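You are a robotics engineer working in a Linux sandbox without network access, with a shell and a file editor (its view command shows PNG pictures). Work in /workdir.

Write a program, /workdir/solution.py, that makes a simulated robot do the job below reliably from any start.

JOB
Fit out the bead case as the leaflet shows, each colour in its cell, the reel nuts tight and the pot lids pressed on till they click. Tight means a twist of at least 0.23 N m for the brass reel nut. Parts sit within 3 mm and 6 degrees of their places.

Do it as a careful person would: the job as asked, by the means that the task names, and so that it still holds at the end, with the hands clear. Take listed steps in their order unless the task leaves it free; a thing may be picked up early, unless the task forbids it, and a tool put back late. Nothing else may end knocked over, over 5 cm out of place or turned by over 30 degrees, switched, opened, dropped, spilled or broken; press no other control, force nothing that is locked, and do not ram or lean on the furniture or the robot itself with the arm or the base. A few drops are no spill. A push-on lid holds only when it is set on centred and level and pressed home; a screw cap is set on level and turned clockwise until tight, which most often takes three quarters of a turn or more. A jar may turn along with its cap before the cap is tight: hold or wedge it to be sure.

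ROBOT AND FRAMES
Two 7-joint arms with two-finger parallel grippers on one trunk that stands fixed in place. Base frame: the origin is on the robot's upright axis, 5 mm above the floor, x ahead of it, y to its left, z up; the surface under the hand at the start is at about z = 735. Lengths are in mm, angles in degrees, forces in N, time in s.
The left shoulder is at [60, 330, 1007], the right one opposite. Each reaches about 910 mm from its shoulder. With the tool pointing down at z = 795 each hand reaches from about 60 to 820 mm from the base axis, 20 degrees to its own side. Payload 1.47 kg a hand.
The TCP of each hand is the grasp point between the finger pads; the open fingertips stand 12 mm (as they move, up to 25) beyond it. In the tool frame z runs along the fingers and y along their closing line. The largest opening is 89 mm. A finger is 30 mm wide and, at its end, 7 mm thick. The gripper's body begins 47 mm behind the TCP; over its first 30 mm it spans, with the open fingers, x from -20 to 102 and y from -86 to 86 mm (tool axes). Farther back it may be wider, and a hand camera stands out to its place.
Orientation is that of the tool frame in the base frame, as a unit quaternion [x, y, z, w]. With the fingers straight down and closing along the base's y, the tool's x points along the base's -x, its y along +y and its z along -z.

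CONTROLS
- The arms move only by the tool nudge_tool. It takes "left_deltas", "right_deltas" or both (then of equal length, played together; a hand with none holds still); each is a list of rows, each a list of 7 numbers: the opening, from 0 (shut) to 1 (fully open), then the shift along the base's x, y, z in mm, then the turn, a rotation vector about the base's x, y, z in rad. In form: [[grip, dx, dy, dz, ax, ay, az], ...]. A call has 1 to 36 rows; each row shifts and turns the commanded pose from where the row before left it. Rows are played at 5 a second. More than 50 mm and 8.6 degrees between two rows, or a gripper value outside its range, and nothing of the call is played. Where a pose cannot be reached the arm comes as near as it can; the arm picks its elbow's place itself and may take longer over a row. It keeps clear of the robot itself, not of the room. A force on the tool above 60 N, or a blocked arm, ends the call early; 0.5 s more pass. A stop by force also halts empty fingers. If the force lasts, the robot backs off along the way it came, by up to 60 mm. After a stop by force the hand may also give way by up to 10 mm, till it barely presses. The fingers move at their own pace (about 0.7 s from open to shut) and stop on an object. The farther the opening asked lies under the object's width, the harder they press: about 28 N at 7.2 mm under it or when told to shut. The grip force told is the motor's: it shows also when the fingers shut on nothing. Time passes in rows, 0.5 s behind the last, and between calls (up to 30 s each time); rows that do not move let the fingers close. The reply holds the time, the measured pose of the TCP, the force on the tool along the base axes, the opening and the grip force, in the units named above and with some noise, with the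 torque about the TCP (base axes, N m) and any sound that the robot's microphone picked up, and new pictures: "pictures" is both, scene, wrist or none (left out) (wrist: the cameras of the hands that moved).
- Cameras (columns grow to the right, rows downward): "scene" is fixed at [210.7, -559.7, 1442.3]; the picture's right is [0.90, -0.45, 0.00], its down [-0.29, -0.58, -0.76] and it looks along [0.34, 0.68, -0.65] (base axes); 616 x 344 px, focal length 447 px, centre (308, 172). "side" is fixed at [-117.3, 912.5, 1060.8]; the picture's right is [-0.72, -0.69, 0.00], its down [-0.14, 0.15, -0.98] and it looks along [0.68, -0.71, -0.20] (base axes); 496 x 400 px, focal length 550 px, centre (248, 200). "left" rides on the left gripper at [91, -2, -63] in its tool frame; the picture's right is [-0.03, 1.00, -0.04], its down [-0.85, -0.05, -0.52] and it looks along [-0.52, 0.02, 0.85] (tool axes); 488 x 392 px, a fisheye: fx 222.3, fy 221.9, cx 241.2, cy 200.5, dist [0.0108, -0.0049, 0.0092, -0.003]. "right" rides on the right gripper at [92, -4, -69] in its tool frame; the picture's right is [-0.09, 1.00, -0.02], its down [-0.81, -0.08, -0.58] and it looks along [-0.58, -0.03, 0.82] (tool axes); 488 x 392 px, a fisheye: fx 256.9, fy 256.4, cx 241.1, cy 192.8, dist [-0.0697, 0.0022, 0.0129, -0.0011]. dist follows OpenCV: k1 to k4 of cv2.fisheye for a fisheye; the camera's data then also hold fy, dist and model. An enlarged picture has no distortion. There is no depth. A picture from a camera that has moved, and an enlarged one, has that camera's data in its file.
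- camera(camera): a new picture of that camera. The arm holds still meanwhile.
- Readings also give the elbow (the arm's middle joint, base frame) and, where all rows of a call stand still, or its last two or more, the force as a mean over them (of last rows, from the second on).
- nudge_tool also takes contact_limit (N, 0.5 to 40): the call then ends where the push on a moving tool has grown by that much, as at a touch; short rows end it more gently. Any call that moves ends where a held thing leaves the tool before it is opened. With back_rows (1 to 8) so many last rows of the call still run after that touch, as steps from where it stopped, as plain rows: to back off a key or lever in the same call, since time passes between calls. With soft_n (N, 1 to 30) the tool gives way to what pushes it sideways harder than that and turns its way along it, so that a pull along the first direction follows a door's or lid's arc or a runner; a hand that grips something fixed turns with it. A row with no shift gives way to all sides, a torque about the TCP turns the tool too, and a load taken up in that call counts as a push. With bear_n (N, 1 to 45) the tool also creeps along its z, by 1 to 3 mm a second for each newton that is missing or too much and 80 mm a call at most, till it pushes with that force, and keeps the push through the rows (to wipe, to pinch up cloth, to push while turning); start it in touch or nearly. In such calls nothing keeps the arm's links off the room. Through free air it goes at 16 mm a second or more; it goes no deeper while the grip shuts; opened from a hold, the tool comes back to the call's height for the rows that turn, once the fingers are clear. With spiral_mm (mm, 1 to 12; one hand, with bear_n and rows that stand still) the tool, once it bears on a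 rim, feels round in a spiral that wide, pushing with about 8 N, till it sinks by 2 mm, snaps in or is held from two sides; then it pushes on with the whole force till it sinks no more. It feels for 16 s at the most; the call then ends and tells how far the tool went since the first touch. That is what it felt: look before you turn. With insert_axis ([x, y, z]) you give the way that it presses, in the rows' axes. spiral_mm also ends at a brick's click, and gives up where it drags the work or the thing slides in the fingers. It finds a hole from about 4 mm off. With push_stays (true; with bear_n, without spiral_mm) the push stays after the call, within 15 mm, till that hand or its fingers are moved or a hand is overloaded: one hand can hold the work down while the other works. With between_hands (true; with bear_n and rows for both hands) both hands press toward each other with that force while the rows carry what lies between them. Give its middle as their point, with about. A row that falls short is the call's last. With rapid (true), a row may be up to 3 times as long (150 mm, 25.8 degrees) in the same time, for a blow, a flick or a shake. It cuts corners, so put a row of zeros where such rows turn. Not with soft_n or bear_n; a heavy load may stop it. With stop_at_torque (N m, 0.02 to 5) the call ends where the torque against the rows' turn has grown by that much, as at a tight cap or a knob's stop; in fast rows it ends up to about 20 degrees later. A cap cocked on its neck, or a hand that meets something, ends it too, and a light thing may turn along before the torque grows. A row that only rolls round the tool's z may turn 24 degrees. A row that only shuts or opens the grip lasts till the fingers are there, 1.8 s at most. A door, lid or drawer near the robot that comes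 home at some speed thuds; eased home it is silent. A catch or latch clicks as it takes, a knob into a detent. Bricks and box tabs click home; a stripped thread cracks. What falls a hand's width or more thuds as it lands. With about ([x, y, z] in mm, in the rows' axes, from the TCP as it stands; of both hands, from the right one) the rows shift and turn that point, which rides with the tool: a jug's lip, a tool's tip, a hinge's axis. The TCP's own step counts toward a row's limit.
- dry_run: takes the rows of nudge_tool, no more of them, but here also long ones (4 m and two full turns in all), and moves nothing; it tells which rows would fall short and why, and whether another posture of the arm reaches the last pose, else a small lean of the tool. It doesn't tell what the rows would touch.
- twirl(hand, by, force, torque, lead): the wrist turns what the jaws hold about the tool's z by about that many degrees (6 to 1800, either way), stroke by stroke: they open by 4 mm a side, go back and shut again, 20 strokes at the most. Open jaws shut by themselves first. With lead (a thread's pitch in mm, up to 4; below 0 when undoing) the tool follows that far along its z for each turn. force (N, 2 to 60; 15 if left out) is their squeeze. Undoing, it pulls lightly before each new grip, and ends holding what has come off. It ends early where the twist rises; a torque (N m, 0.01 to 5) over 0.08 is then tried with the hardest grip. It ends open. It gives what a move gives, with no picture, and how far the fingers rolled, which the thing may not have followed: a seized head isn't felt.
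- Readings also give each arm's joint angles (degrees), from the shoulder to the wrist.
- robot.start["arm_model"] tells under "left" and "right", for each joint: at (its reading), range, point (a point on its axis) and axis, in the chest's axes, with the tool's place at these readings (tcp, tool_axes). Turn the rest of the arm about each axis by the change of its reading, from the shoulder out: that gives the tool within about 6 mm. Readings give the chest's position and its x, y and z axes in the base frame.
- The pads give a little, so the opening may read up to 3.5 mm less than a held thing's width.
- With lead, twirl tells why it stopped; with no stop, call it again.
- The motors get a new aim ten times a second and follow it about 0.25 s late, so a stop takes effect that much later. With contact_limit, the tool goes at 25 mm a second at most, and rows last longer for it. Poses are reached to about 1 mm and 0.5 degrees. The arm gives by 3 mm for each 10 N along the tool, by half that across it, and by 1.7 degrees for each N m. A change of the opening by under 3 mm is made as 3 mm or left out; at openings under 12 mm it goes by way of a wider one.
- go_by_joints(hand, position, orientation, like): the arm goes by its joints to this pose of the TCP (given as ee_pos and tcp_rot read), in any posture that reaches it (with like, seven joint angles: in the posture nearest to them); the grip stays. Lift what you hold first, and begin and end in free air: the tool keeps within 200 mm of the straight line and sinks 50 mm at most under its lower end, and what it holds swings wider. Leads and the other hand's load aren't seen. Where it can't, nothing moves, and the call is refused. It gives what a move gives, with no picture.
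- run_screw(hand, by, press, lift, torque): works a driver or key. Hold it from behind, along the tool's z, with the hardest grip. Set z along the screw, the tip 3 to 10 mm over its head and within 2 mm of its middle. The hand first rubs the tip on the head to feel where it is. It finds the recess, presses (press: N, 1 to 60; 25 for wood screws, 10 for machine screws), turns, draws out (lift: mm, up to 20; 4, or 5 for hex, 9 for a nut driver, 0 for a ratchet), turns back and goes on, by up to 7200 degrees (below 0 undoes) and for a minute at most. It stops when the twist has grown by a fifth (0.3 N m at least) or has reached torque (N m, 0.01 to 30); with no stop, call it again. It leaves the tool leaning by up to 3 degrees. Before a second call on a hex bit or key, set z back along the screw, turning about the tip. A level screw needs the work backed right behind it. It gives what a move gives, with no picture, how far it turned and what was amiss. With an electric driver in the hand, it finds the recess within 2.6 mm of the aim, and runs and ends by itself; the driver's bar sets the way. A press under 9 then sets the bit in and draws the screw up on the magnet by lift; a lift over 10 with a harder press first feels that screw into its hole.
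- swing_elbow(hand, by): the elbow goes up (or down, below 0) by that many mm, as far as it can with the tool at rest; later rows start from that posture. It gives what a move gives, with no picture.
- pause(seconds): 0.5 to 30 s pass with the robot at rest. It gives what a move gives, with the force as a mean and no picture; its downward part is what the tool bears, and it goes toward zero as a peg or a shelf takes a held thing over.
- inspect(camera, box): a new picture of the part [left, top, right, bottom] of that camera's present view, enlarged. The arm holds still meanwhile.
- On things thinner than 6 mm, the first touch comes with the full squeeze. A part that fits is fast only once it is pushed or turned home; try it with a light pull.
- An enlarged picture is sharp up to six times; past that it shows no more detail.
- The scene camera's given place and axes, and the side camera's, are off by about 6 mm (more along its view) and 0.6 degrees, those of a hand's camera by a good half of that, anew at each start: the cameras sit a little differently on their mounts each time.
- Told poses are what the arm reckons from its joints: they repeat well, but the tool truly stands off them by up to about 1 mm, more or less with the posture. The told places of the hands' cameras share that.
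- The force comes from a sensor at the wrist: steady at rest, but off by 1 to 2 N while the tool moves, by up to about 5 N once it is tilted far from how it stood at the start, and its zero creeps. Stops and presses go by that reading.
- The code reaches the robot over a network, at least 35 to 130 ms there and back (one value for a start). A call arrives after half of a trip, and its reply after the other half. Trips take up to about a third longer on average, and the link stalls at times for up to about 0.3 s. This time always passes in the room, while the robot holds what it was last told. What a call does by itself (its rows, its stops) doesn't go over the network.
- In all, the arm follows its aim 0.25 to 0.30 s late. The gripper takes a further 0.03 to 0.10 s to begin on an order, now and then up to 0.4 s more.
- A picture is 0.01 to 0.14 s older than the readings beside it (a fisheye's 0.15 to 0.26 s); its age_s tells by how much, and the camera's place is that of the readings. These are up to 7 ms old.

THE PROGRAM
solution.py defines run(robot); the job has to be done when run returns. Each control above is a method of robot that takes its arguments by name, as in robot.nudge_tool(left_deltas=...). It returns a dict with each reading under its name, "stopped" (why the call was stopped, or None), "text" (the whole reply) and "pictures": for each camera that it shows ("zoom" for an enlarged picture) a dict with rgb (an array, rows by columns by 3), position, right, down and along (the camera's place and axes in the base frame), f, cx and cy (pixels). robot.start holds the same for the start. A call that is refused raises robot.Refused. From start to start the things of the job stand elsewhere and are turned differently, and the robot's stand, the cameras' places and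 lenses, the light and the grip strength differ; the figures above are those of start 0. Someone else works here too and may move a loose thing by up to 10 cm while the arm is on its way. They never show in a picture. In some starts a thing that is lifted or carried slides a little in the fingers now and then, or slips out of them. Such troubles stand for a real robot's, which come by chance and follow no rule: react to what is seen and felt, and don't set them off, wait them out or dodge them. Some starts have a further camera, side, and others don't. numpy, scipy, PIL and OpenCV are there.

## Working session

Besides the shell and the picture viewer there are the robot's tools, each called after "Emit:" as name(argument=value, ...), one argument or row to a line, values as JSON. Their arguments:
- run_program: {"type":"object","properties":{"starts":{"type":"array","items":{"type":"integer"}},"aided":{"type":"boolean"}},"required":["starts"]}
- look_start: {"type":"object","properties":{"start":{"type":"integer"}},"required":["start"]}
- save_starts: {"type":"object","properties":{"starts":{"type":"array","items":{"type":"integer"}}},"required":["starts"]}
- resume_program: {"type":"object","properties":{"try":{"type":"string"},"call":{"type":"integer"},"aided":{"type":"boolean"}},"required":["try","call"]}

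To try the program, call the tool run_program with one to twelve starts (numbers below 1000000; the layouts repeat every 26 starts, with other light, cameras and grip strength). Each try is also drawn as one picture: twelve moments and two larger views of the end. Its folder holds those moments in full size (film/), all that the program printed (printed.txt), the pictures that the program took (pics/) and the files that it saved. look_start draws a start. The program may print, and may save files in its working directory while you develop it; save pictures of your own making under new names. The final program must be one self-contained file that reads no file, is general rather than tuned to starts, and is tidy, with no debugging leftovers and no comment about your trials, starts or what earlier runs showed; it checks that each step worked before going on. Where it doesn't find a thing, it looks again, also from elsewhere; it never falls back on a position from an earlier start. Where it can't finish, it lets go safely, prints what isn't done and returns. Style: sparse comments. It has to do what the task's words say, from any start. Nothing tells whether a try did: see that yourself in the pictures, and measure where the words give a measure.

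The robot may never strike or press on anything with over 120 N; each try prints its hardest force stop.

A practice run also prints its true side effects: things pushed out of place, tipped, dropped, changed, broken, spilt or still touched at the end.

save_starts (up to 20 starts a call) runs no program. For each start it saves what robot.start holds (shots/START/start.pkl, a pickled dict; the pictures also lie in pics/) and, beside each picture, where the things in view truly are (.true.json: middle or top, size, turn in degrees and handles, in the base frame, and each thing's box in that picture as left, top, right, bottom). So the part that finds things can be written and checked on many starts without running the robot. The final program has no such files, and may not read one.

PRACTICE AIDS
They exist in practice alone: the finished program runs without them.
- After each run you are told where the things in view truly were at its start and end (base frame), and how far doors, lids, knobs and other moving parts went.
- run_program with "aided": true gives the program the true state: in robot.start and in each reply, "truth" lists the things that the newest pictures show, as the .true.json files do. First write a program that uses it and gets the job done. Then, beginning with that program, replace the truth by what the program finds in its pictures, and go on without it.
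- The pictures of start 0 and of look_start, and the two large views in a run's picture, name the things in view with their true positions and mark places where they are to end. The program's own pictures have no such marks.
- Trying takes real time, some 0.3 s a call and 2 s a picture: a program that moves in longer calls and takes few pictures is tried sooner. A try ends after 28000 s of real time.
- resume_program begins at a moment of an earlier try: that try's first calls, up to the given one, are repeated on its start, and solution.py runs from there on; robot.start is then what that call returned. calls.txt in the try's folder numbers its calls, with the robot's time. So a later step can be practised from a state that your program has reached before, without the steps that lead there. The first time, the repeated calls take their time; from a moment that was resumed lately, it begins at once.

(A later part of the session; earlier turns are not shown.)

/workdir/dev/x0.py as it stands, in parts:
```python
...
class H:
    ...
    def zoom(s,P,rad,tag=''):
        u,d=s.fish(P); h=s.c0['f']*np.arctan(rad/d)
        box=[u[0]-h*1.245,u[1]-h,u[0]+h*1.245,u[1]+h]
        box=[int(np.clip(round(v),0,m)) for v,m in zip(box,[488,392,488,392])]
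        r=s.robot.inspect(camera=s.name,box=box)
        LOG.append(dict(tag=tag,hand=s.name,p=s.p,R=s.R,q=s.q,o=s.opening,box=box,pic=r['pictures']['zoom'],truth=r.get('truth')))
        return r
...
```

Emit:
run_program(
  starts=[139,140,141,142,144,145,146,147,148,149,150,151],
)

```text
start 139: the program ran to its end; ended at 1770 s after 1220 calls; force stops 0; side effects: none; picture: runs/053_start139/film.png
truly, at the start (base frame, mm): oak bead case middle [523.0, -18.0, 771.0], turned -101.0 degrees; long divider middle [670.0, -46.0, 763.0], turned -80.0 degrees; short divider middle [623.0, -214.0, 763.0], turned -154.0 degrees; short divider middle [642.0, -254.0, 763.0], turned -154.0 degrees; short divider middle [662.0, -294.0, 763.0], turned -154.0 degrees; green bead pot middle [520.0, -264.0, 771.0], turned 80.0 degrees; red bead pot middle [484.0, 171.0, 771.0], turned -2.0 degrees; yellow bead pot middle [428.0, 54.0, 771.0], turned -171.0 degrees; purple bead pot middle [489.0, 295.0, 771.0], turned -5.0 degrees; orange bead pot middle [705.0, 395.0, 771.0], turned -126.0 degrees; blue bead pot middle [711.0, 174.0, 771.0], turned -105.0 degrees; teal cord reel middle [643.0, 252.0, 760.0], turned -29.0 degrees; pink cord reel middle [753.0, 303.0, 760.0], turned 19.0 degrees; white pot lid middle [463.0, -215.0, 748.0], turned 48.0 degrees; white pot lid middle [432.0, -305.0, 748.0], turned 20.0 degrees; white pot lid middle [383.0, 131.0, 748.0], turned 139.0 degrees
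truly, at the end (base frame, mm): oak bead case middle [524.0, -19.0, 771.0], turned -101.0 degrees; long divider middle [524.0, -19.0, 765.0], turned -101.0 degrees; short divider middle [536.0, 42.0, 765.0], turned 169.0 degrees; short divider middle [524.0, -19.0, 765.0], turned 169.0 degrees; short divider middle [512.0, -79.0, 765.0], turned 169.0 degrees; green bead pot middle [572.0, 66.0, 778.0], turned 98.0 degrees; red bead pot middle [559.0, 5.0, 778.0], turned 2.0 degrees; yellow bead pot middle [548.0, -54.0, 778.0], turned -88.0 degrees; purple bead pot middle [512.0, 78.0, 778.0], turned -61.0 degrees; orange bead pot middle [500.0, 17.0, 778.0], turned 179.0 degrees; blue bead pot middle [489.0, -43.0, 778.0], turned 169.0 degrees; teal cord reel middle [477.0, -103.0, 767.0], turned -116.0 degrees; pink cord reel middle [537.0, -115.0, 767.0], turned -67.0 degrees; white pot lid middle [548.0, -54.0, 804.0], turned 52.0 degrees; white pot lid middle [489.0, -43.0, 804.0], turned 55.0 degrees; white pot lid middle [559.0, 5.0, 804.0], turned 143.0 degrees
Setback: the long divider has shifted in the fingers
Setback: the short divider has shifted in the fingers
Setback: the short divider is not where it was
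Setback: the nut is not where it was
The bead case is fitted out.

start 140: the program ran to its end; ended at 1624 s after 1164 calls; force stops 0; side effects: none; picture: runs/053_start140/film.png
truly, at the start (base frame, mm): oak bead case middle [602.0, 157.0, 767.0], turned -96.0 degrees; long divider middle [727.0, 201.0, 759.0], turned -82.0 degrees; short divider middle [706.0, -35.0, 759.0], turned 152.0 degrees; short divider middle [687.0, -71.0, 759.0], turned 152.0 degrees; short divider middle [667.0, -107.0, 759.0], turned 152.0 degrees; green bead pot middle [478.0, 47.0, 766.0], turned -40.0 degrees; red bead pot middle [868.0, -91.0, 766.0], turned -138.0 degrees; yellow bead pot middle [549.0, 439.0, 766.0], turned -70.0 degrees; orange bead pot middle [806.0, 267.0, 766.0], turned -142.0 degrees; blue bead pot middle [587.0, 547.0, 766.0], turned -87.0 degrees; purple bead pot middle [742.0, 406.0, 766.0], turned 107.0 degrees; teal cord reel middle [450.0, 353.0, 756.0], turned 20.0 degrees; pink cord reel middle [537.0, 325.0, 756.0], turned -19.0 degrees; white pot lid middle [456.0, 232.0, 745.0], turned -27.0 degrees; white pot lid middle [724.0, 541.0, 745.0], turned -143.0 degrees; white pot lid middle [388.0, 424.0, 745.0], turned -100.0 degrees
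truly, at the end (base frame, mm): oak bead case middle [602.0, 158.0, 767.0], turned -96.0 degrees; long divider middle [602.0, 158.0, 761.0], turned -96.0 degrees; short divider middle [608.0, 214.0, 761.0], turned 174.0 degrees; short divider middle [602.0, 158.0, 761.0], turned 174.0 degrees; short divider middle [596.0, 102.0, 761.0], turned 174.0 degrees; green bead pot middle [639.0, 240.0, 773.0], turned -91.0 degrees; red bead pot middle [633.0, 184.0, 773.0], turned -153.0 degrees; yellow bead pot middle [627.0, 128.0, 773.0], turned -165.0 degrees; orange bead pot middle [583.0, 245.0, 773.0], turned 167.0 degrees; blue bead pot middle [576.0, 190.0, 773.0], turned -159.0 degrees; purple bead pot middle [571.0, 133.0, 773.0], turned 145.0 degrees; teal cord reel middle [564.0, 77.0, 763.0], turned -2.0 degrees; pink cord reel middle [622.0, 71.0, 763.0], turned -62.0 degrees; white pot lid middle [633.0, 184.0, 797.0], turned -63.0 degrees; white pot lid middle [583.0, 245.0, 797.0], turned 151.0 degrees; white pot lid middle [576.0, 190.0, 797.0], turned -167.0 degrees
Setback: the pot is not where it was
The bead case is fitted out.

start 141: the program ran to its end; ended at 1590 s after 1147 calls; force stops 0; side effects: none; picture: runs/053_start141/film.png
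truly, at the start (base frame, mm): oak bead case middle [527.0, 81.0, 776.0], turned -99.0 degrees; long divider middle [683.0, 107.0, 769.0], turned -69.0 degrees; short divider middle [690.0, -71.0, 769.0], turned -173.0 degrees; short divider middle [695.0, -111.0, 769.0], turned -173.0 degrees; short divider middle [700.0, -151.0, 769.0], turned -173.0 degrees; green bead pot middle [625.0, 365.0, 776.0], turned -155.0 degrees; red bead pot middle [521.0, 329.0, 776.0], turned -162.0 degrees; yellow bead pot middle [724.0, -225.0, 776.0], turned -18.0 degrees; orange bead pot middle [477.0, 405.0, 776.0], turned 5.0 degrees; blue bead pot middle [661.0, 310.0, 776.0], turned -72.0 degrees; purple bead pot middle [502.0, -179.0, 776.0], turned 88.0 degrees; teal cord reel middle [342.0, 426.0, 766.0], turned -99.0 degrees; pink cord reel middle [402.0, 264.0, 766.0], turned -154.0 degrees; white pot lid middle [680.0, 499.0, 755.0], turned -14.0 degrees; white pot lid middle [393.0, 30.0, 755.0], turned -179.0 degrees; white pot lid middle [414.0, 360.0, 755.0], turned -108.0 degrees
truly, at the end (base frame, mm): oak bead case middle [527.0, 81.0, 776.0], turned -99.0 degrees; long divider middle [527.0, 81.0, 771.0], turned -99.0 degrees; short divider middle [535.0, 137.0, 771.0], turned 171.0 degrees; short divider middle [526.0, 82.0, 771.0], turned 171.0 degrees; short divider middle [518.0, 26.0, 771.0], turned 171.0 degrees; green bead pot middle [567.0, 161.0, 782.0], turned 170.0 degrees; red bead pot middle [558.0, 106.0, 782.0], turned 114.0 degrees; yellow bead pot middle [550.0, 50.0, 782.0], turned 33.0 degrees; orange bead pot middle [510.0, 167.0, 782.0], turned 27.0 degrees; blue bead pot middle [503.0, 114.0, 782.0], turned 174.0 degrees; purple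 bead pot middle [495.0, 58.0, 782.0], turned 169.0 degrees; teal cord reel middle [487.0, 4.0, 773.0], turned -149.0 degrees; pink cord reel middle [542.0, -6.0, 773.0], turned 167.0 degrees; white pot lid middle [510.0, 167.0, 806.0], turned 9.0 degrees; white pot lid middle [550.0, 50.0, 806.0], turned -98.0 degrees; white pot lid middle [567.0, 161.0, 806.0], turned -161.0 degrees
Setback: the reel is not where it was
Setback: the nut has slipped out of the fingers
The bead case is fitted out.

start 142: the program ran to its end; ended at 1616 s after 1154 calls; force stops 0; side effects: none; picture: runs/053_start142/film.png
truly, at the start (base frame, mm): oak bead case middle [518.0, -133.0, 777.0], turned -112.0 degrees; long divider middle [655.0, -154.0, 769.0], turned -102.0 degrees; short divider middle [605.0, -311.0, 769.0], turned 174.0 degrees; short divider middle [600.0, -356.0, 769.0], turned 174.0 degrees; short divider middle [595.0, -402.0, 769.0], turned 174.0 degrees; blue bead pot middle [708.0, 184.0, 777.0], turned -129.0 degrees; orange bead pot middle [523.0, -501.0, 777.0], turned 170.0 degrees; yellow bead pot middle [623.0, 59.0, 777.0], turned 5.0 degrees; purple bead pot middle [529.0, 249.0, 777.0], turned 37.0 degrees; red bead pot middle [344.0, -310.0, 777.0], turned 39.0 degrees; green bead pot middle [449.0, 79.0, 777.0], turned 11.0 degrees; teal cord reel middle [801.0, 131.0, 766.0], turned -72.0 degrees; pink cord reel middle [780.0, 50.0, 766.0], turned 172.0 degrees; white pot lid middle [441.0, 273.0, 753.0], turned -6.0 degrees; white pot lid middle [530.0, 163.0, 753.0], turned 4.0 degrees; white pot lid middle [377.0, -103.0, 753.0], turned 68.0 degrees
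truly, at the end (base frame, mm): oak bead case middle [517.0, -133.0, 777.0], turned -112.0 degrees; long divider middle [516.0, -133.0, 771.0], turned -112.0 degrees; short divider middle [541.0, -75.0, 771.0], turned 158.0 degrees; short divider middle [516.0, -133.0, 771.0], turned 158.0 degrees; short divider middle [493.0, -191.0, 771.0], turned 158.0 degrees; blue bead pot middle [580.0, -58.0, 784.0], turned 179.0 degrees; orange bead pot middle [558.0, -116.0, 784.0], turned -122.0 degrees; yellow bead pot middle [532.0, -175.0, 784.0], turned 24.0 degrees; purple bead pot middle [523.0, -35.0, 784.0], turned -15.0 degrees; red bead pot middle [500.0, -92.0, 784.0], turned 61.0 degrees; green bead pot middle [475.0, -151.0, 784.0], turned -27.0 degrees; teal cord reel middle [451.0, -209.0, 773.0], turned -78.0 degrees; pink cord reel middle [511.0, -232.0, 773.0], turned 144.0 degrees; white pot lid middle [500.0, -92.0, 811.0], turned 32.0 degrees; white pot lid middle [580.0, -58.0, 811.0], turned -18.0 degrees; white pot lid middle [532.0, -175.0, 811.0], turned 46.0 degrees
Setback: the short divider has slipped out of the fingers
The bead case is fitted out.

start 144: the program ran to its end; ended at 1541 s after 1119 calls; force stops 0; side effects: none; picture: runs/053_start144/film.png
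truly, at the start (base frame, mm): oak bead case middle [508.0, 83.0, 775.0], turned 83.0 degrees; long divider middle [673.0, 138.0, 767.0], turned -81.0 degrees; short divider middle [669.0, -79.0, 767.0], turned -166.0 degrees; short divider middle [680.0, -121.0, 767.0], turned -166.0 degrees; short divider middle [690.0, -164.0, 767.0], turned -166.0 degrees; purple bead pot middle [554.0, 420.0, 775.0], turned 86.0 degrees; green bead pot middle [462.0, 520.0, 775.0], turned 97.0 degrees; yellow bead pot middle [736.0, 201.0, 775.0], turned -99.0 degrees; orange bead pot middle [440.0, 263.0, 775.0], turned -12.0 degrees; red bead pot middle [443.0, -245.0, 775.0], turned 132.0 degrees; blue bead pot middle [761.0, -32.0, 775.0], turned -81.0 degrees; teal cord reel middle [718.0, 456.0, 764.0], turned 178.0 degrees; pink cord reel middle [642.0, 383.0, 764.0], turned 121.0 degrees; white pot lid middle [525.0, -107.0, 752.0], turned -134.0 degrees; white pot lid middle [394.0, 352.0, 752.0], turned -63.0 degrees; white pot lid middle [463.0, 355.0, 752.0], turned 123.0 degrees
truly, at the end (base frame, mm): oak bead case middle [509.0, 83.0, 775.0], turned 82.0 degrees; long divider middle [509.0, 83.0, 769.0], turned -98.0 degrees; short divider middle [501.0, 23.0, 769.0], turned 172.0 degrees; short divider middle [509.0, 83.0, 769.0], turned 172.0 degrees; short divider middle [517.0, 143.0, 769.0], turned 172.0 degrees; purple bead pot middle [467.0, -3.0, 782.0], turned 3.0 degrees; green bead pot middle [475.0, 56.0, 782.0], turned 0.0 degrees; yellow bead pot middle [482.0, 117.0, 782.0], turned -91.0 degrees; orange bead pot middle [526.0, -11.0, 782.0], turned -35.0 degrees; red bead pot middle [534.0, 48.0, 782.0], turned 154.0 degrees; blue bead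 pot middle [542.0, 109.0, 782.0], turned -74.0 degrees; teal cord reel middle [551.0, 169.0, 771.0], turned 142.0 degrees; pink cord reel middle [491.0, 177.0, 771.0], turned 98.0 degrees; white pot lid middle [475.0, 56.0, 807.0], turned -141.0 degrees; white pot lid middle [534.0, 48.0, 807.0], turned -116.0 degrees; white pot lid middle [542.0, 109.0, 807.0], turned 41.0 degrees
The bead case is fitted out.

start 145: the program ran to its end; ended at 1556 s after 1074 calls; force stops 0; side effects: none; picture: runs/053_start145/film.png
truly, at the start (base frame, mm): oak bead case middle [504.0, 6.0, 773.0], turned -84.0 degrees; long divider middle [710.0, 6.0, 760.0], turned -127.0 degrees; short divider middle [528.0, -225.0, 765.0], turned -152.0 degrees; short divider middle [548.0, -263.0, 765.0], turned -152.0 degrees; short divider middle [567.0, -301.0, 765.0], turned -152.0 degrees; orange bead pot middle [468.0, 261.0, 772.0], turned -19.0 degrees; purple bead pot middle [560.0, 285.0, 772.0], turned -97.0 degrees; yellow bead pot middle [734.0, 199.0, 772.0], turned -31.0 degrees; red bead pot middle [655.0, -340.0, 772.0], turned 124.0 degrees; green bead pot middle [477.0, 350.0, 772.0], turned -162.0 degrees; blue bead pot middle [519.0, 196.0, 772.0], turned -143.0 degrees; teal cord reel middle [374.0, -118.0, 762.0], turned -141.0 degrees; pink cord reel middle [557.0, 379.0, 762.0], turned 56.0 degrees; white pot lid middle [649.0, 363.0, 750.0], turned 7.0 degrees; white pot lid middle [649.0, 274.0, 750.0], turned 91.0 degrees; white pot lid middle [425.0, 432.0, 750.0], turned -117.0 degrees
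truly, at the end (base frame, mm): oak bead case middle [504.0, 7.0, 773.0], turned -84.0 degrees; long divider middle [504.0, 7.0, 767.0], turned -84.0 degrees; short divider middle [498.0, 66.0, 767.0], turned -174.0 degrees; short divider middle [504.0, 7.0, 767.0], turned -174.0 degrees; short divider middle [510.0, -52.0, 767.0], turned -174.0 degrees; orange bead pot middle [524.0, 99.0, 779.0], turned -44.0 degrees; purple bead pot middle [530.0, 40.0, 779.0], turned -152.0 degrees; yellow bead pot middle [535.0, -20.0, 779.0], turned -55.0 degrees; red bead pot middle [465.0, 93.0, 779.0], turned 174.0 degrees; green bead pot middle [471.0, 33.0, 779.0], turned 158.0 degrees; blue bead pot middle [477.0, -26.0, 779.0], turned -168.0 degrees; teal cord reel middle [484.0, -84.0, 769.0], turned -117.0 degrees; pink cord reel middle [543.0, -78.0, 769.0], turned 16.0 degrees; white pot lid middle [524.0, 99.0, 805.0], turned -32.0 degrees; white pot lid middle [530.0, 40.0, 805.0], turned 52.0 degrees; white pot lid middle [465.0, 93.0, 805.0], turned -141.0 degrees
Setback: the pot is not where it was
The bead case is fitted out.

start 146: the program ran to its end; ended at 872 s after 621 calls; force stops 0; side effects: none; picture: runs/053_start146/film.png
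truly, at the start (base frame, mm): oak bead case middle [599.0, -5.0, 778.0], turned -83.0 degrees; long divider middle [730.0, -64.0, 770.0], turned -96.0 degrees; short divider middle [669.0, -244.0, 770.0], turned 177.0 degrees; short divider middle [686.0, -288.0, 770.0], turned 177.0 degrees; short divider middle [669.0, -331.0, 770.0], turned 177.0 degrees; green bead pot middle [759.0, 135.0, 777.0], turned -96.0 degrees; red bead pot middle [675.0, 245.0, 777.0], turned 123.0 degrees; yellow bead pot middle [501.0, -135.0, 777.0], turned 158.0 degrees; orange bead pot middle [801.0, 6.0, 777.0], turned 33.0 degrees; blue bead pot middle [461.0, 175.0, 777.0], turned -136.0 degrees; purple bead pot middle [601.0, 407.0, 777.0], turned -45.0 degrees; teal cord reel middle [428.0, -144.0, 767.0], turned -120.0 degrees; pink cord reel middle [856.0, 267.0, 767.0], turned 8.0 degrees; white pot lid middle [522.0, 380.0, 755.0], turned 55.0 degrees; white pot lid middle [563.0, 285.0, 755.0], turned -14.0 degrees; white pot lid middle [484.0, 295.0, 755.0], turned 59.0 degrees
truly, at the end (base frame, mm): oak bead case middle [600.0, -5.0, 778.0], turned -83.0 degrees; long divider middle [600.0, -5.0, 772.0], turned -82.0 degrees; short divider middle [592.0, 55.0, 772.0], turned -173.0 degrees; short divider middle [599.0, -5.0, 772.0], turned -173.0 degrees; short divider middle [608.0, -64.0, 772.0], turned -173.0 degrees; green bead pot middle [759.0, 135.0, 777.0], turned -96.0 degrees; red bead pot middle [675.0, 245.0, 777.0], turned 123.0 degrees; yellow bead pot middle [501.0, -135.0, 777.0], turned 158.0 degrees; orange bead pot middle [801.0, 6.0, 777.0], turned 33.0 degrees; blue bead pot middle [461.0, 175.0, 777.0], turned -136.0 degrees; purple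 bead pot middle [601.0, 407.0, 777.0], turned -45.0 degrees; teal cord reel middle [453.0, -231.0, 773.0], turned -120.0 degrees; pink cord reel middle [641.0, -90.0, 774.0], turned -12.0 degrees; white pot lid middle [522.0, 380.0, 755.0], turned 55.0 degrees; white pot lid middle [563.0, 285.0, 755.0], turned -14.0 degrees; white pot lid middle [484.0, 295.0, 755.0], turned 59.0 degrees
Setback: the reel is not where it was
Setback: the reel has slipped out of the fingers
Setback: the reel is not where it was
Setback: the reel is not where it was
Setback: the reel is not where it was
Setback: the reel is not where it was
Setback: the reel is not where it was
Setback: the reel is not where it was
Not done: reel in front cell 4, nut in back cell 4, nut in front cell 4, pot in back cell 3, pot in back cell 2, pot in back cell 1, pot in front cell 3, pot in front cell 2, pot in front cell 1, lid in back cell 3, lid in back cell 2, lid in back cell 1, lid in front cell 3, lid in front cell 2, lid in front cell 1

start 147: the program ran to its end; ended at 1749 s after 1301 calls; force stops 0; side effects: none; picture: runs/053_start147/film.png
truly, at the start (base frame, mm): oak bead case middle [602.0, -44.0, 759.0], turned -110.0 degrees; long divider middle [762.0, -71.0, 747.0], turned -95.0 degrees; short divider middle [671.0, -279.0, 752.0], turned 175.0 degrees; short divider middle [667.0, -321.0, 752.0], turned 175.0 degrees; short divider middle [663.0, -363.0, 752.0], turned 175.0 degrees; green bead pot middle [499.0, 7.0, 759.0], turned -94.0 degrees; red bead pot middle [449.0, -200.0, 759.0], turned -177.0 degrees; yellow bead pot middle [615.0, 177.0, 759.0], turned 7.0 degrees; orange bead pot middle [705.0, 317.0, 759.0], turned 109.0 degrees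; blue bead pot middle [811.0, 222.0, 759.0], turned -15.0 degrees; purple bead pot middle [561.0, -256.0, 759.0], turned -96.0 degrees; teal cord reel middle [625.0, 334.0, 749.0], turned 37.0 degrees; pink cord reel middle [743.0, 200.0, 749.0], turned 11.0 degrees; white pot lid middle [750.0, -242.0, 737.0], turned -41.0 degrees; white pot lid middle [888.0, 204.0, 737.0], turned -22.0 degrees; white pot lid middle [636.0, 257.0, 737.0], turned 165.0 degrees
truly, at the end (base frame, mm): oak bead case middle [602.0, -44.0, 759.0], turned -110.0 degrees; long divider middle [602.0, -44.0, 754.0], turned -110.0 degrees; short divider middle [621.0, 10.0, 754.0], turned 160.0 degrees; short divider middle [602.0, -44.0, 754.0], turned 160.0 degrees; short divider middle [582.0, -99.0, 754.0], turned 161.0 degrees; green bead pot middle [659.0, 28.0, 766.0], turned -143.0 degrees; red bead pot middle [640.0, -27.0, 766.0], turned 163.0 degrees; yellow bead pot middle [620.0, -82.0, 766.0], turned -43.0 degrees; orange bead pot middle [603.0, 46.0, 766.0], turned 44.0 degrees; blue bead pot middle [584.0, -8.0, 766.0], turned 26.0 degrees; purple bead pot middle [565.0, -62.0, 766.0], turned -85.0 degrees; teal cord reel middle [546.0, -117.0, 755.0], turned 3.0 degrees; pink cord reel middle [600.0, -136.0, 755.0], turned 6.0 degrees; white pot lid middle [640.0, -27.0, 790.0], turned -57.0 degrees; white pot lid middle [603.0, 46.0, 790.0], turned -41.0 degrees; white pot lid middle [659.0, 28.0, 790.0], turned -169.0 degrees
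Setback: the nut has slipped out of the fingers
Setback: the lid is not where it was
The bead case is fitted out.

start 148: the program ran to its end; ended at 1570 s after 1153 calls; force stops 0; side effects: none; picture: runs/053_start148/film.png
truly, at the start (base frame, mm): oak bead case middle [553.0, 218.0, 767.0], turned -86.0 degrees; long divider middle [699.0, 304.0, 759.0], turned -111.0 degrees; short divider middle [638.0, 36.0, 759.0], turned 172.0 degrees; short divider middle [632.0, -8.0, 759.0], turned 172.0 degrees; short divider middle [626.0, -52.0, 759.0], turned 172.0 degrees; orange bead pot middle [532.0, 418.0, 766.0], turned 29.0 degrees; green bead pot middle [358.0, 363.0, 766.0], turned -157.0 degrees; yellow bead pot middle [461.0, -104.0, 766.0], turned 5.0 degrees; blue bead pot middle [439.0, 579.0, 766.0], turned -85.0 degrees; purple bead pot middle [522.0, 593.0, 766.0], turned -135.0 degrees; red bead pot middle [418.0, 376.0, 766.0], turned -46.0 degrees; pink cord reel middle [459.0, 5.0, 756.0], turned 120.0 degrees; teal cord reel middle [511.0, 505.0, 756.0], turned -163.0 degrees; white pot lid middle [321.0, 555.0, 744.0], turned -15.0 degrees; white pot lid middle [802.0, 491.0, 744.0], turned -132.0 degrees; white pot lid middle [683.0, 132.0, 744.0], turned -142.0 degrees
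truly, at the end (base frame, mm): oak bead case middle [552.0, 218.0, 767.0], turned -86.0 degrees; long divider middle [552.0, 217.0, 761.0], turned 94.0 degrees; short divider middle [548.0, 278.0, 761.0], turned -176.0 degrees; short divider middle [552.0, 217.0, 761.0], turned -176.0 degrees; short divider middle [556.0, 156.0, 761.0], turned -176.0 degrees; orange bead pot middle [576.0, 312.0, 774.0], turned -43.0 degrees; green bead pot middle [580.0, 250.0, 774.0], turned 162.0 degrees; yellow bead pot middle [584.0, 189.0, 774.0], turned -7.0 degrees; blue bead pot middle [515.0, 307.0, 774.0], turned -66.0 degrees; purple bead pot middle [521.0, 248.0, 774.0], turned 153.0 degrees; red bead pot middle [524.0, 185.0, 774.0], turned -87.0 degrees; pink cord reel middle [527.0, 125.0, 763.0], turned 124.0 degrees; teal cord reel middle [588.0, 128.0, 763.0], turned 109.0 degrees; white pot lid middle [521.0, 248.0, 800.0], turned -72.0 degrees; white pot lid middle [515.0, 307.0, 800.0], turned -98.0 degrees; white pot lid middle [584.0, 189.0, 800.0], turned -168.0 degrees
Setback: the pot is not where it was
The bead case is fitted out.

start 149: the program ran to its end; ended at 1575 s after 1075 calls; force stops 0; side effects: none; picture: runs/053_start149/film.png
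truly, at the start (base frame, mm): oak bead case middle [516.0, 203.0, 765.0], turned -78.0 degrees; long divider middle [630.0, 210.0, 757.0], turned -81.0 degrees; short divider middle [618.0, 66.0, 752.0], turned -174.0 degrees; short divider middle [612.0, -4.0, 757.0], turned 1.0 degrees; short divider middle [612.0, -48.0, 757.0], turned -180.0 degrees; red bead pot middle [782.0, -88.0, 765.0], turned 162.0 degrees; purple bead pot middle [366.0, 219.0, 765.0], turned -69.0 degrees; yellow bead pot middle [656.0, 365.0, 765.0], turned 45.0 degrees; orange bead pot middle [417.0, 424.0, 765.0], turned -82.0 degrees; green bead pot middle [584.0, 436.0, 765.0], turned -77.0 degrees; blue bead pot middle [596.0, 576.0, 765.0], turned -55.0 degrees; teal cord reel middle [396.0, -112.0, 754.0], turned 48.0 degrees; pink cord reel middle [647.0, 518.0, 754.0], turned 8.0 degrees; white pot lid middle [304.0, 513.0, 742.0], turned -135.0 degrees; white pot lid middle [326.0, 434.0, 742.0], turned -33.0 degrees; white pot lid middle [320.0, 344.0, 742.0], turned -56.0 degrees
truly, at the end (base frame, mm): oak bead case middle [515.0, 202.0, 765.0], turned -79.0 degrees; long divider middle [515.0, 202.0, 759.0], turned -79.0 degrees; short divider middle [504.0, 261.0, 759.0], turned -169.0 degrees; short divider middle [515.0, 201.0, 759.0], turned 11.0 degrees; short divider middle [527.0, 142.0, 759.0], turned -169.0 degrees; red bead pot middle [527.0, 296.0, 772.0], turned -157.0 degrees; purple bead pot middle [538.0, 238.0, 772.0], turned -104.0 degrees; yellow bead pot middle [551.0, 178.0, 772.0], turned 56.0 degrees; orange bead pot middle [467.0, 285.0, 772.0], turned -133.0 degrees; green bead pot middle [478.0, 226.0, 772.0], turned -127.0 degrees;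 blue bead pot middle [490.0, 165.0, 772.0], turned -118.0 degrees; teal cord reel middle [502.0, 107.0, 761.0], turned 72.0 degrees; pink cord reel middle [563.0, 118.0, 761.0], turned -27.0 degrees; white pot lid middle [478.0, 226.0, 798.0], turned 160.0 degrees; white pot lid middle [527.0, 296.0, 798.0], turned -127.0 degrees; white pot lid middle [538.0, 238.0, 798.0], turned 0.0 degrees
The bead case is fitted out.

start 150: the program ran to its end; ended at 1631 s after 1169 calls; force stops 0; side effects: none; picture: runs/053_start150/film.png
truly, at the start (base frame, mm): oak bead case middle [527.0, -37.0, 776.0], turned -68.0 degrees; long divider middle [685.0, 12.0, 764.0], turned -89.0 degrees; short divider middle [677.0, -210.0, 769.0], turned -138.0 degrees; short divider middle [705.0, -240.0, 769.0], turned -138.0 degrees; short divider middle [732.0, -270.0, 769.0], turned -138.0 degrees; orange bead pot middle [550.0, 409.0, 776.0], turned 86.0 degrees; purple bead pot middle [607.0, -372.0, 776.0], turned -119.0 degrees; yellow bead pot middle [427.0, -186.0, 776.0], turned 19.0 degrees; red bead pot middle [450.0, 324.0, 776.0], turned -1.0 degrees; green bead pot middle [665.0, 405.0, 776.0], turned -45.0 degrees; blue bead pot middle [668.0, 182.0, 776.0], turned 4.0 degrees; teal cord reel middle [678.0, 283.0, 766.0], turned -113.0 degrees; pink cord reel middle [438.0, 238.0, 766.0], turned -168.0 degrees; white pot lid middle [414.0, -51.0, 755.0], turned -151.0 degrees; white pot lid middle [343.0, 148.0, 755.0], turned -44.0 degrees; white pot lid middle [491.0, 190.0, 755.0], turned 46.0 degrees
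truly, at the end (base frame, mm): oak bead case middle [526.0, -38.0, 776.0], turned -68.0 degrees; long divider middle [526.0, -37.0, 771.0], turned -68.0 degrees; short divider middle [505.0, 14.0, 771.0], turned -158.0 degrees; short divider middle [526.0, -38.0, 771.0], turned -158.0 degrees; short divider middle [547.0, -89.0, 771.0], turned -158.0 degrees; orange bead pot middle [521.0, 51.0, 782.0], turned 34.0 degrees; purple bead pot middle [542.0, -1.0, 782.0], turned -23.0 degrees; yellow bead pot middle [563.0, -53.0, 782.0], turned 101.0 degrees; red bead pot middle [469.0, 29.0, 782.0], turned -24.0 degrees; green bead pot middle [490.0, -21.0, 782.0], turned -68.0 degrees; blue bead pot middle [511.0, -73.0, 782.0], turned -94.0 degrees; teal cord reel middle [531.0, -125.0, 773.0], turned -149.0 degrees; pink cord reel middle [584.0, -105.0, 773.0], turned 156.0 degrees; white pot lid middle [563.0, -53.0, 806.0], turned 99.0 degrees; white pot lid middle [490.0, -21.0, 806.0], turned 23.0 degrees; white pot lid middle [521.0, 51.0, 806.0], turned -53.0 degrees
Setback: the reel is not where it was
The bead case is fitted out.

start 151: the program ran to its end; ended at 1490 s after 1028 calls; force stops 0; side effects: none; picture: runs/053_start151/film.png
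truly, at the start (base frame, mm): oak bead case middle [531.0, 119.0, 776.0], turned -75.0 degrees; long divider middle [634.0, 160.0, 768.0], turned -76.0 degrees; short divider middle [684.0, -35.0, 768.0], turned 170.0 degrees; short divider middle [676.0, -79.0, 768.0], turned 170.0 degrees; short divider middle [668.0, -123.0, 768.0], turned 170.0 degrees; orange bead pot middle [701.0, 315.0, 776.0], turned 158.0 degrees; purple bead pot middle [369.0, 133.0, 776.0], turned 140.0 degrees; yellow bead pot middle [466.0, 403.0, 776.0], turned -70.0 degrees; red bead pot middle [650.0, 372.0, 776.0], turned 56.0 degrees; green bead pot middle [317.0, 282.0, 776.0], turned -80.0 degrees; blue bead pot middle [668.0, -229.0, 776.0], turned -131.0 degrees; teal cord reel middle [353.0, 426.0, 765.0], turned 11.0 degrees; pink cord reel middle [709.0, 168.0, 765.0], turned 48.0 degrees; white pot lid middle [273.0, 440.0, 753.0], turned 16.0 degrees; white pot lid middle [702.0, 251.0, 753.0], turned 171.0 degrees; white pot lid middle [568.0, 496.0, 753.0], turned 160.0 degrees
truly, at the end (base frame, mm): oak bead case middle [529.0, 117.0, 776.0], turned -76.0 degrees; long divider middle [529.0, 117.0, 770.0], turned -76.0 degrees; short divider middle [514.0, 177.0, 770.0], turned -166.0 degrees; short divider middle [529.0, 117.0, 770.0], turned -165.0 degrees; short divider middle [545.0, 58.0, 770.0], turned -165.0 degrees; orange bead pot middle [536.0, 215.0, 783.0], turned 143.0 degrees; purple bead pot middle [551.0, 155.0, 783.0], turned 109.0 degrees; yellow bead pot middle [567.0, 95.0, 783.0], turned -130.0 degrees; red bead pot middle [476.0, 199.0, 783.0], turned 9.0 degrees; green bead pot middle [491.0, 139.0, 783.0], turned -80.0 degrees; blue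 bead pot middle [506.0, 80.0, 783.0], turned -87.0 degrees; teal cord reel middle [522.0, 19.0, 773.0], turned -35.0 degrees; pink cord reel middle [581.0, 35.0, 773.0], turned 78.0 degrees; white pot lid middle [491.0, 139.0, 809.0], turned 45.0 degrees; white pot lid middle [551.0, 155.0, 809.0], turned -175.0 degrees; white pot lid middle [536.0, 215.0, 809.0], turned 55.0 degrees
The bead case is fitted out.
```

```bash
cd /workdir; ls runs/053_start146/film; ls runs/053_start146/pics | grep png | wc -l; awk '{print $1,$4}' runs/053_start146/calls.txt | tail -75 | awk '{printf "%s%s ", $1, substr($2,1,1)}'; ls runs/053_start146/pics | tail -4
```

```text
00_0s.png
01_28s.png
02_60s.png
03_92s.png
04_157s.png
05_220s.png
06_292s.png
07_363s.png
08_450s.png
09_568s.png
10_742s.png
11_872s.png
245
547i 548i 549n 550i 551i 552g 553n 554i 555i 556n 557i 558i 559n 560i 561i 562n 563i 564i 565n 566i 567i 568n 569i 570i 571g 572n 573i 574n 575n 576n 577g 578n 579i 580i 581n 582i 583i 584n 585i 586i 587n 588i 589i 590n 591i 592i 593n 594i 595i 596g 597n 598i 599i 600n 601i 602i 603n 604i 605i 606n 607i 608i 609n 610i 611i 612n 613i 614i 615g 616n 617i 618n 619n 620n 621g 659_zoom.json
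659_zoom.png
662_zoom.json
662_zoom.png
```

View /workdir/runs/053_start146/film.png

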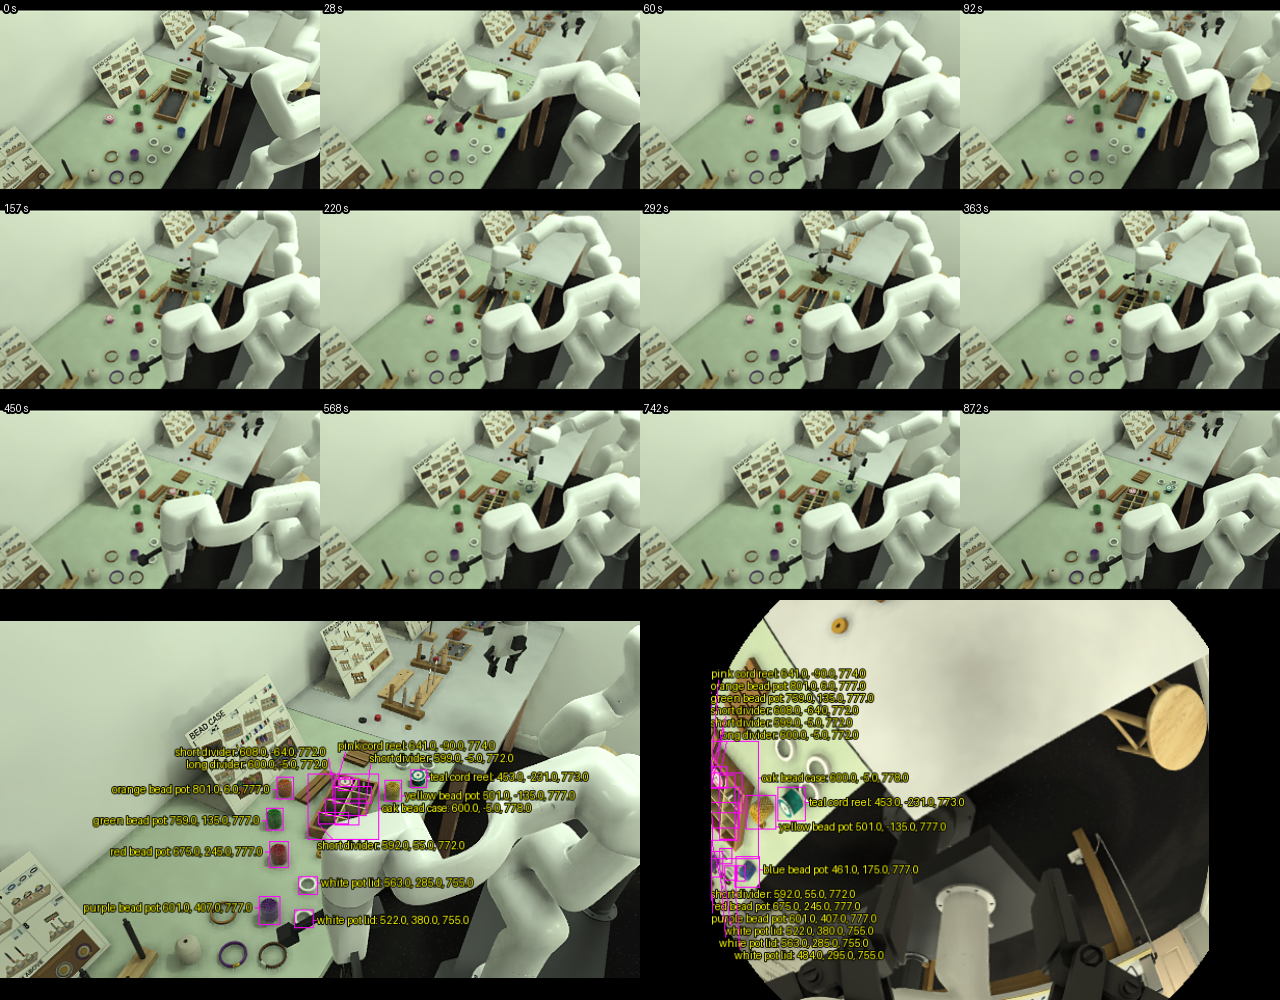

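```bash
cd /workdir; sed -n 140,250p src/f_bench.py; sed -n 75,116p src/c_shapes.py
```

```text
    def showing(self, part, views):
        return [view for view in views if seen(view, self.outline(part)).mean() > (0.99 if part.round else 0.5)
                and not self.leaflet.hides(self.top(part), view.pos)]

    def sightings(self, kind, views, count):
        """Round parts of this kind that the views show upright on the table, the surest first."""
        found = []
        for foot, score, colour in spot_round(kind, views, TABLE_MIDDLE + self.level * UP, TABLE_HALF, self.scale, SPOTS[kind]):
            part = Part(kind, foot, 0, colour)
            clear = self.showing(part, views)
            if score < 0.5 or not clear or self.over_case(foot):
                continue
            if self.refine(part, clear, [3, 3, 0.3, 0, 0, 0], (3, 2, 1.5)) or (kind == 'pot' and score > 0.8):
                found.append((score * self.belongs(part, clear), part))
        return [part for score, part in sorted(found, key=lambda f: -f[0] - f[1].share / 2) if score > 0.5][:count]

    def belongs(self, part, views):
        """How likely a thing that is shaped like this part is one of the set."""
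        if part.kind == 'pot':
            return ramp(graininess((part.pos + self.top(part)) / 2, views), 0.008, 0.018)
        return on_own_table(part.pos, views) if part.kind == 'nut' and not self.over_case(part.pos) else 1

    def take_stock(self, views):
        middle = TABLE_MIDDLE + self.level * UP
        wanted = {kind: count - sum(part.kind == kind for part in self.fitted) for kind, count in COUNT.items()}
        self.loose = [part for kind in RADIUS if wanted[kind] for part in self.sightings(kind, views, wanted[kind])]
        kinds = [kind for kind in HALF_LENGTH for _ in range(wanted[kind])]
        if kinds:
            spots = spot_dividers(kinds, views, middle + 3 * UP, TABLE_HALF, self.scale, range(0, 180, 2),
                                  lambda points: self.leaflet.covers(points) | self.over_case(points))
            for kind, (foot, score, yaw) in zip(kinds, spots):
                part = Part(kind, foot, yaw)
                if score > 0.5 and self.refine(part, self.showing(part, views), [3, 2, 3, 0, 0, 1], (3, 2, 1.5, 1)):
                    self.loose.append(part)
        self.clutter = spot_clutter(views, middle, TABLE_HALF)

    def guesses(self, kind, hue, views, middle, half, barred):
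        """Spots where such a part seems to rest on the level of middle: (score, the ways that it may lie there)."""
        if kind in HALF_LENGTH:
            for foot, score, yaw in spot_dividers([kind], views, middle, half, self.scale, range(0, 180, 2), barred):
                yield score, [Part(kind, foot, yaw).tilted([0, pitch, 0]) for pitch in (-8, 0, 8)]
        else:
            for shape in (Part, Fallen)[:1 + (kind == 'lid')]:
                for foot, score, colour in spot_round(kind, views, middle, half, self.scale, SPOTS[kind] - 4, shape is Fallen):
                    if hue is None or hue_gap(colour, hue) < HUE_RANGE[kind]:
                        yield score, [shape(kind, foot, 0, colour).tilted(tilt) for tilt in [0 * UP, *40 * circle(8)]]
        if kind != 'lid':
            size, hue = self.scale * Fallen(kind, middle).size, BRASS_HUE if kind == 'nut' else hue
            for foot, score, yaw, colour in spot_lying(size, hue, HUE_RANGE.get(kind), views, middle, half, barred):
                yield score, [Fallen(kind, foot, yaw + turn, colour) for turn in range(0, 180, 20 if kind in ROLLING else 180)]

    def strays(self, kind, hue, views, middle, half):
        """Where a missing part may lie, on the table or on other things and on any face; the likeliest first."""
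        others = [part for part in self.loose + self.contents() if part.kind == kind or {kind, part.kind} <= {*HALF_LENGTH}]
        known = cKDTree(flat(np.vstack([0 * UP, *(part.pos if part.round else self.outline(part) for part in others)])))
        found = []

        def barred(points):
            return self.leaflet.covers(points) | (known.query(flat(points))[0] < RADIUS.get(kind, 5))
        for rise in self.scale * np.array([0, FLOOR, 20, RIM, FLOOR + HEIGHT['pot']]):
            for score, ways in self.guesses(kind, hue, views, flat(middle) + (self.level + rise) * UP, half, barred):
                foot = ways[0].pos
                clear = sorted(self.showing(ways[0], views), key=lambda view: norm(view.pos - foot))[:4]
                if score > 0.35 and clear and not (kind in RADIUS and barred(foot)) and self.belongs(ways[0], clear) > 0.5:
                    found += [(score / 2 + part.share, part) for part in ways if self.refine(part, clear, part.leeway(), MIDDLING)]
        parts = [part for _, part in sorted(found, key=lambda f: -f[0]) if part.pos[2] > self.level - 4]
        return [part for i, part in enumerate(parts) if all(norm(flat(part.pos - other.pos)) > 25 for other in parts[:i])]

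    def variation(self, part, views):
        view = max(views, key=lambda view: (view.pos - part.pos) @ part.axes[:, 0])
        colours = view.sample(view.project(part.pos + self.scale * part.marks() @ part.axes.T))
        return norm(colours.std(0)) / (colours.mean() + 1)

    def note_strange(self, points):
        """Keeps those points as obstacles that stand high and belong to nothing known."""
        points = points[(points[:, 2] > self.level + 25) & ~self.leaflet.covers(points) & ~self.over_case(points, 15)]
        known = cKDTree(np.vstack([self.outline(part) for part in [self.case, *self.loose]])[:, :2])
        points = points[known.query(points[:, :2])[0] > 30]
        self.strange = points[cKDTree(points).query(points, 4)[0][:, -1] < 15]

    def remove(self, part):
        self.loose.remove(part)
        self.clutter = self.clutter[self.beside(part, self.clutter, 8 + 0.4 * part.size[2] if part.round else 12)]

    def settle(self, part):
        part.seat = (part.pos - self.case.pos) @ self.case.axes / self.scale, self.case.axes.T @ part.axes
        self.fitted.append(part)

    def contents(self):
        for part in self.fitted:
            part.pos, part.axes = self.in_case(part.seat[0]), self.case.axes @ part.seat[1]
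        return self.fitted

    def fitted_at(self, kind, pos):
        return min((part for part in self.contents() if part.kind == kind), key=lambda part: norm(part.pos - pos))

    def obstacles(self, but=None):
        parts = [part for part in [self.case, *self.loose, *self.contents()] if part is not but]
        return np.vstack([self.leaflet.points() - 15 * self.leaflet.axes[:, 0], *map(self.outline, parts)])

    def free_places(self, part):
        """Where part could stand on the table, the roomiest first: (part there, its distance from all else)."""
        ground = level(np.array([520., 0, self.level]), (240, 500), 10)
        taken = cKDTree(flat(np.vstack([self.clutter, self.obstacles(part)])))
        room = taken.query(flat(ground))[0] * ~self.over_case(ground) * ~self.leaflet.covers(ground)
        places = [moved(part, ground[at], yaw) for at, gap in peaks(room, 150, 3) if gap > 30
                  for yaw in range(0, 180, 180 if part.kind in RADIUS else 20)]
        places = [(there, taken.query(flat(self.outline(there)))[0].min()) for there in places]
        return sorted((place for place in places if place[1] > 14), key=lambda place: -place[1])
            return np.vstack([hoop(16.1, top, ANY), barrel(eye, RADIUS['lid'], 0, top - 0.8, ANY)])
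        if self.kind == 'nut':
            return np.vstack([hoop(4, top, ANY, 20), barrel(eye, RADIUS['nut'], 0.8, top - 0.55, -YELLOW)])
        if self.kind == 'pot':
            return barrel(eye, 20.2, 5.5, BEADS_TOP, -self.chroma())
        return divider_edges(eye, HALF_LENGTH[self.kind])


class Fallen(Part):
    """A lid on its head, a flat divider with its top toward -y, or another part on its side with its top toward x."""

    def __init__(self, kind, pos, yaw=0, colour=(1, 1, 1)):
        super().__init__(kind, pos, yaw, colour)
        self.round = kind == 'lid'
        self.size = self.size[[0, 1, 2] if self.round else [2, 1, 0] if kind in RADIUS else [0, 2, 1]]

    def roughness(self):
        return 0.45 if self.kind in ROLLING else 0.2

    def edges(self, eye):
        along, across, half_up = np.diag(self.size / 2)
        if self.kind == 'lid':
            return np.vstack([hoop(20.7, self.size[2], LIGHT), hoop(RADIUS['lid'], self.size[2], -LIGHT)])
        if self.kind in HALF_LENGTH:
            return np.vstack([line(out - 0.9 * run + 2 * half_up, out + 0.9 * run + 2 * half_up, out, ANY, 20)
                              for out, run in ((along, across), (-along, across), (across, along), (-across, along))])
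        eye = (eye + along - half_up)[::-1]
        radius, low, high = {'pot': (20.2, 2, 43), 'reel': (20.3, 2, 31.4), 'nut': (11, 0.6, 11.4)}[self.kind]
        edges = barrel(eye, radius, low, high, -self.chroma())
        if self.kind == 'reel':
            flanges = barrel(eye, RADIUS['reel'], 0.4, 33, ANY)
            joins = [hoop(radius, z, ANY)[circle(48) @ eye > radius] for z in (low, high)]
            edges = np.vstack([edges[edges[:, 5] != 0], flanges[flanges[:, 5] == 0], *joins])
        edges = edges[:, [2, 1, 0, 5, 4, 3, 8, 7, 6, 9, 10, 11]]
        edges[:, :3] += half_up - along
        return edges

    def marks(self):
        """Points that tell top from foot: they run across a divider's notches or lie on a pot's open beads."""
        if self.kind in HALF_LENGTH:
            return corners(np.linspace(-0.3, 0.3, 140) * self.size[0], [-8 if self.kind == 'long divider' else 8], [THICKNESS])
        return corners([BEADS_TOP - self.size[0] / 2], range(-9, 10), np.arange(-9, 10) + self.size[2] / 2)
```

```bash
cd /workdir; python -c "
from PIL import Image
import glob
fs=sorted(glob.glob('runs/053_start146/pics/*zoom.png'))
im=Image.open(fs[-1]); print(im.size); im.resize((500,500)).save('tmp/a.png')"; awk '{printf "%s%s ", $1, substr($4,1,1)}' runs/053_start146/calls.txt | cut -d' ' -f262-400
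```

```text
(488, 488)
262n 263i 264n 265i 266n 267n 268n 269n 270n 271n 272n 273n 274n 275n 276n 277i 278n 279i 280n 281n 282n 283n 284n 285n 286n 287n 288n 289n 290n 291i 292n 293i 294n 295i 296n 297n 298n 299g 300n 301i 302i 303n 304i 305i 306n 307i 308i 309n 310i 311i 312n 313i 314i 315n 316i 317i 318g 319n 320i 321i 322n 323i 324i 325n 326i 327i 328n 329i 330i 331n 332i 333i 334n 335i 336i 337n 338i 339n 340i 341n 342n 343n 344n 345n 346n 347n 348n 349n 350n 351n 352n 353n 354n 355n 356g 357n 358i 359i 360n 361i 362i 363n 364i 365i 366n 367i 368i 369n 370i 371i 372n 373i 374i 375g 376n 377i 378i 379n 380i 381i 382n 383i 384i 385n 386i 387i 388n 389i 390i 391n 392i 393i 394n 395i 396n 397n 398n 399g 400n
```

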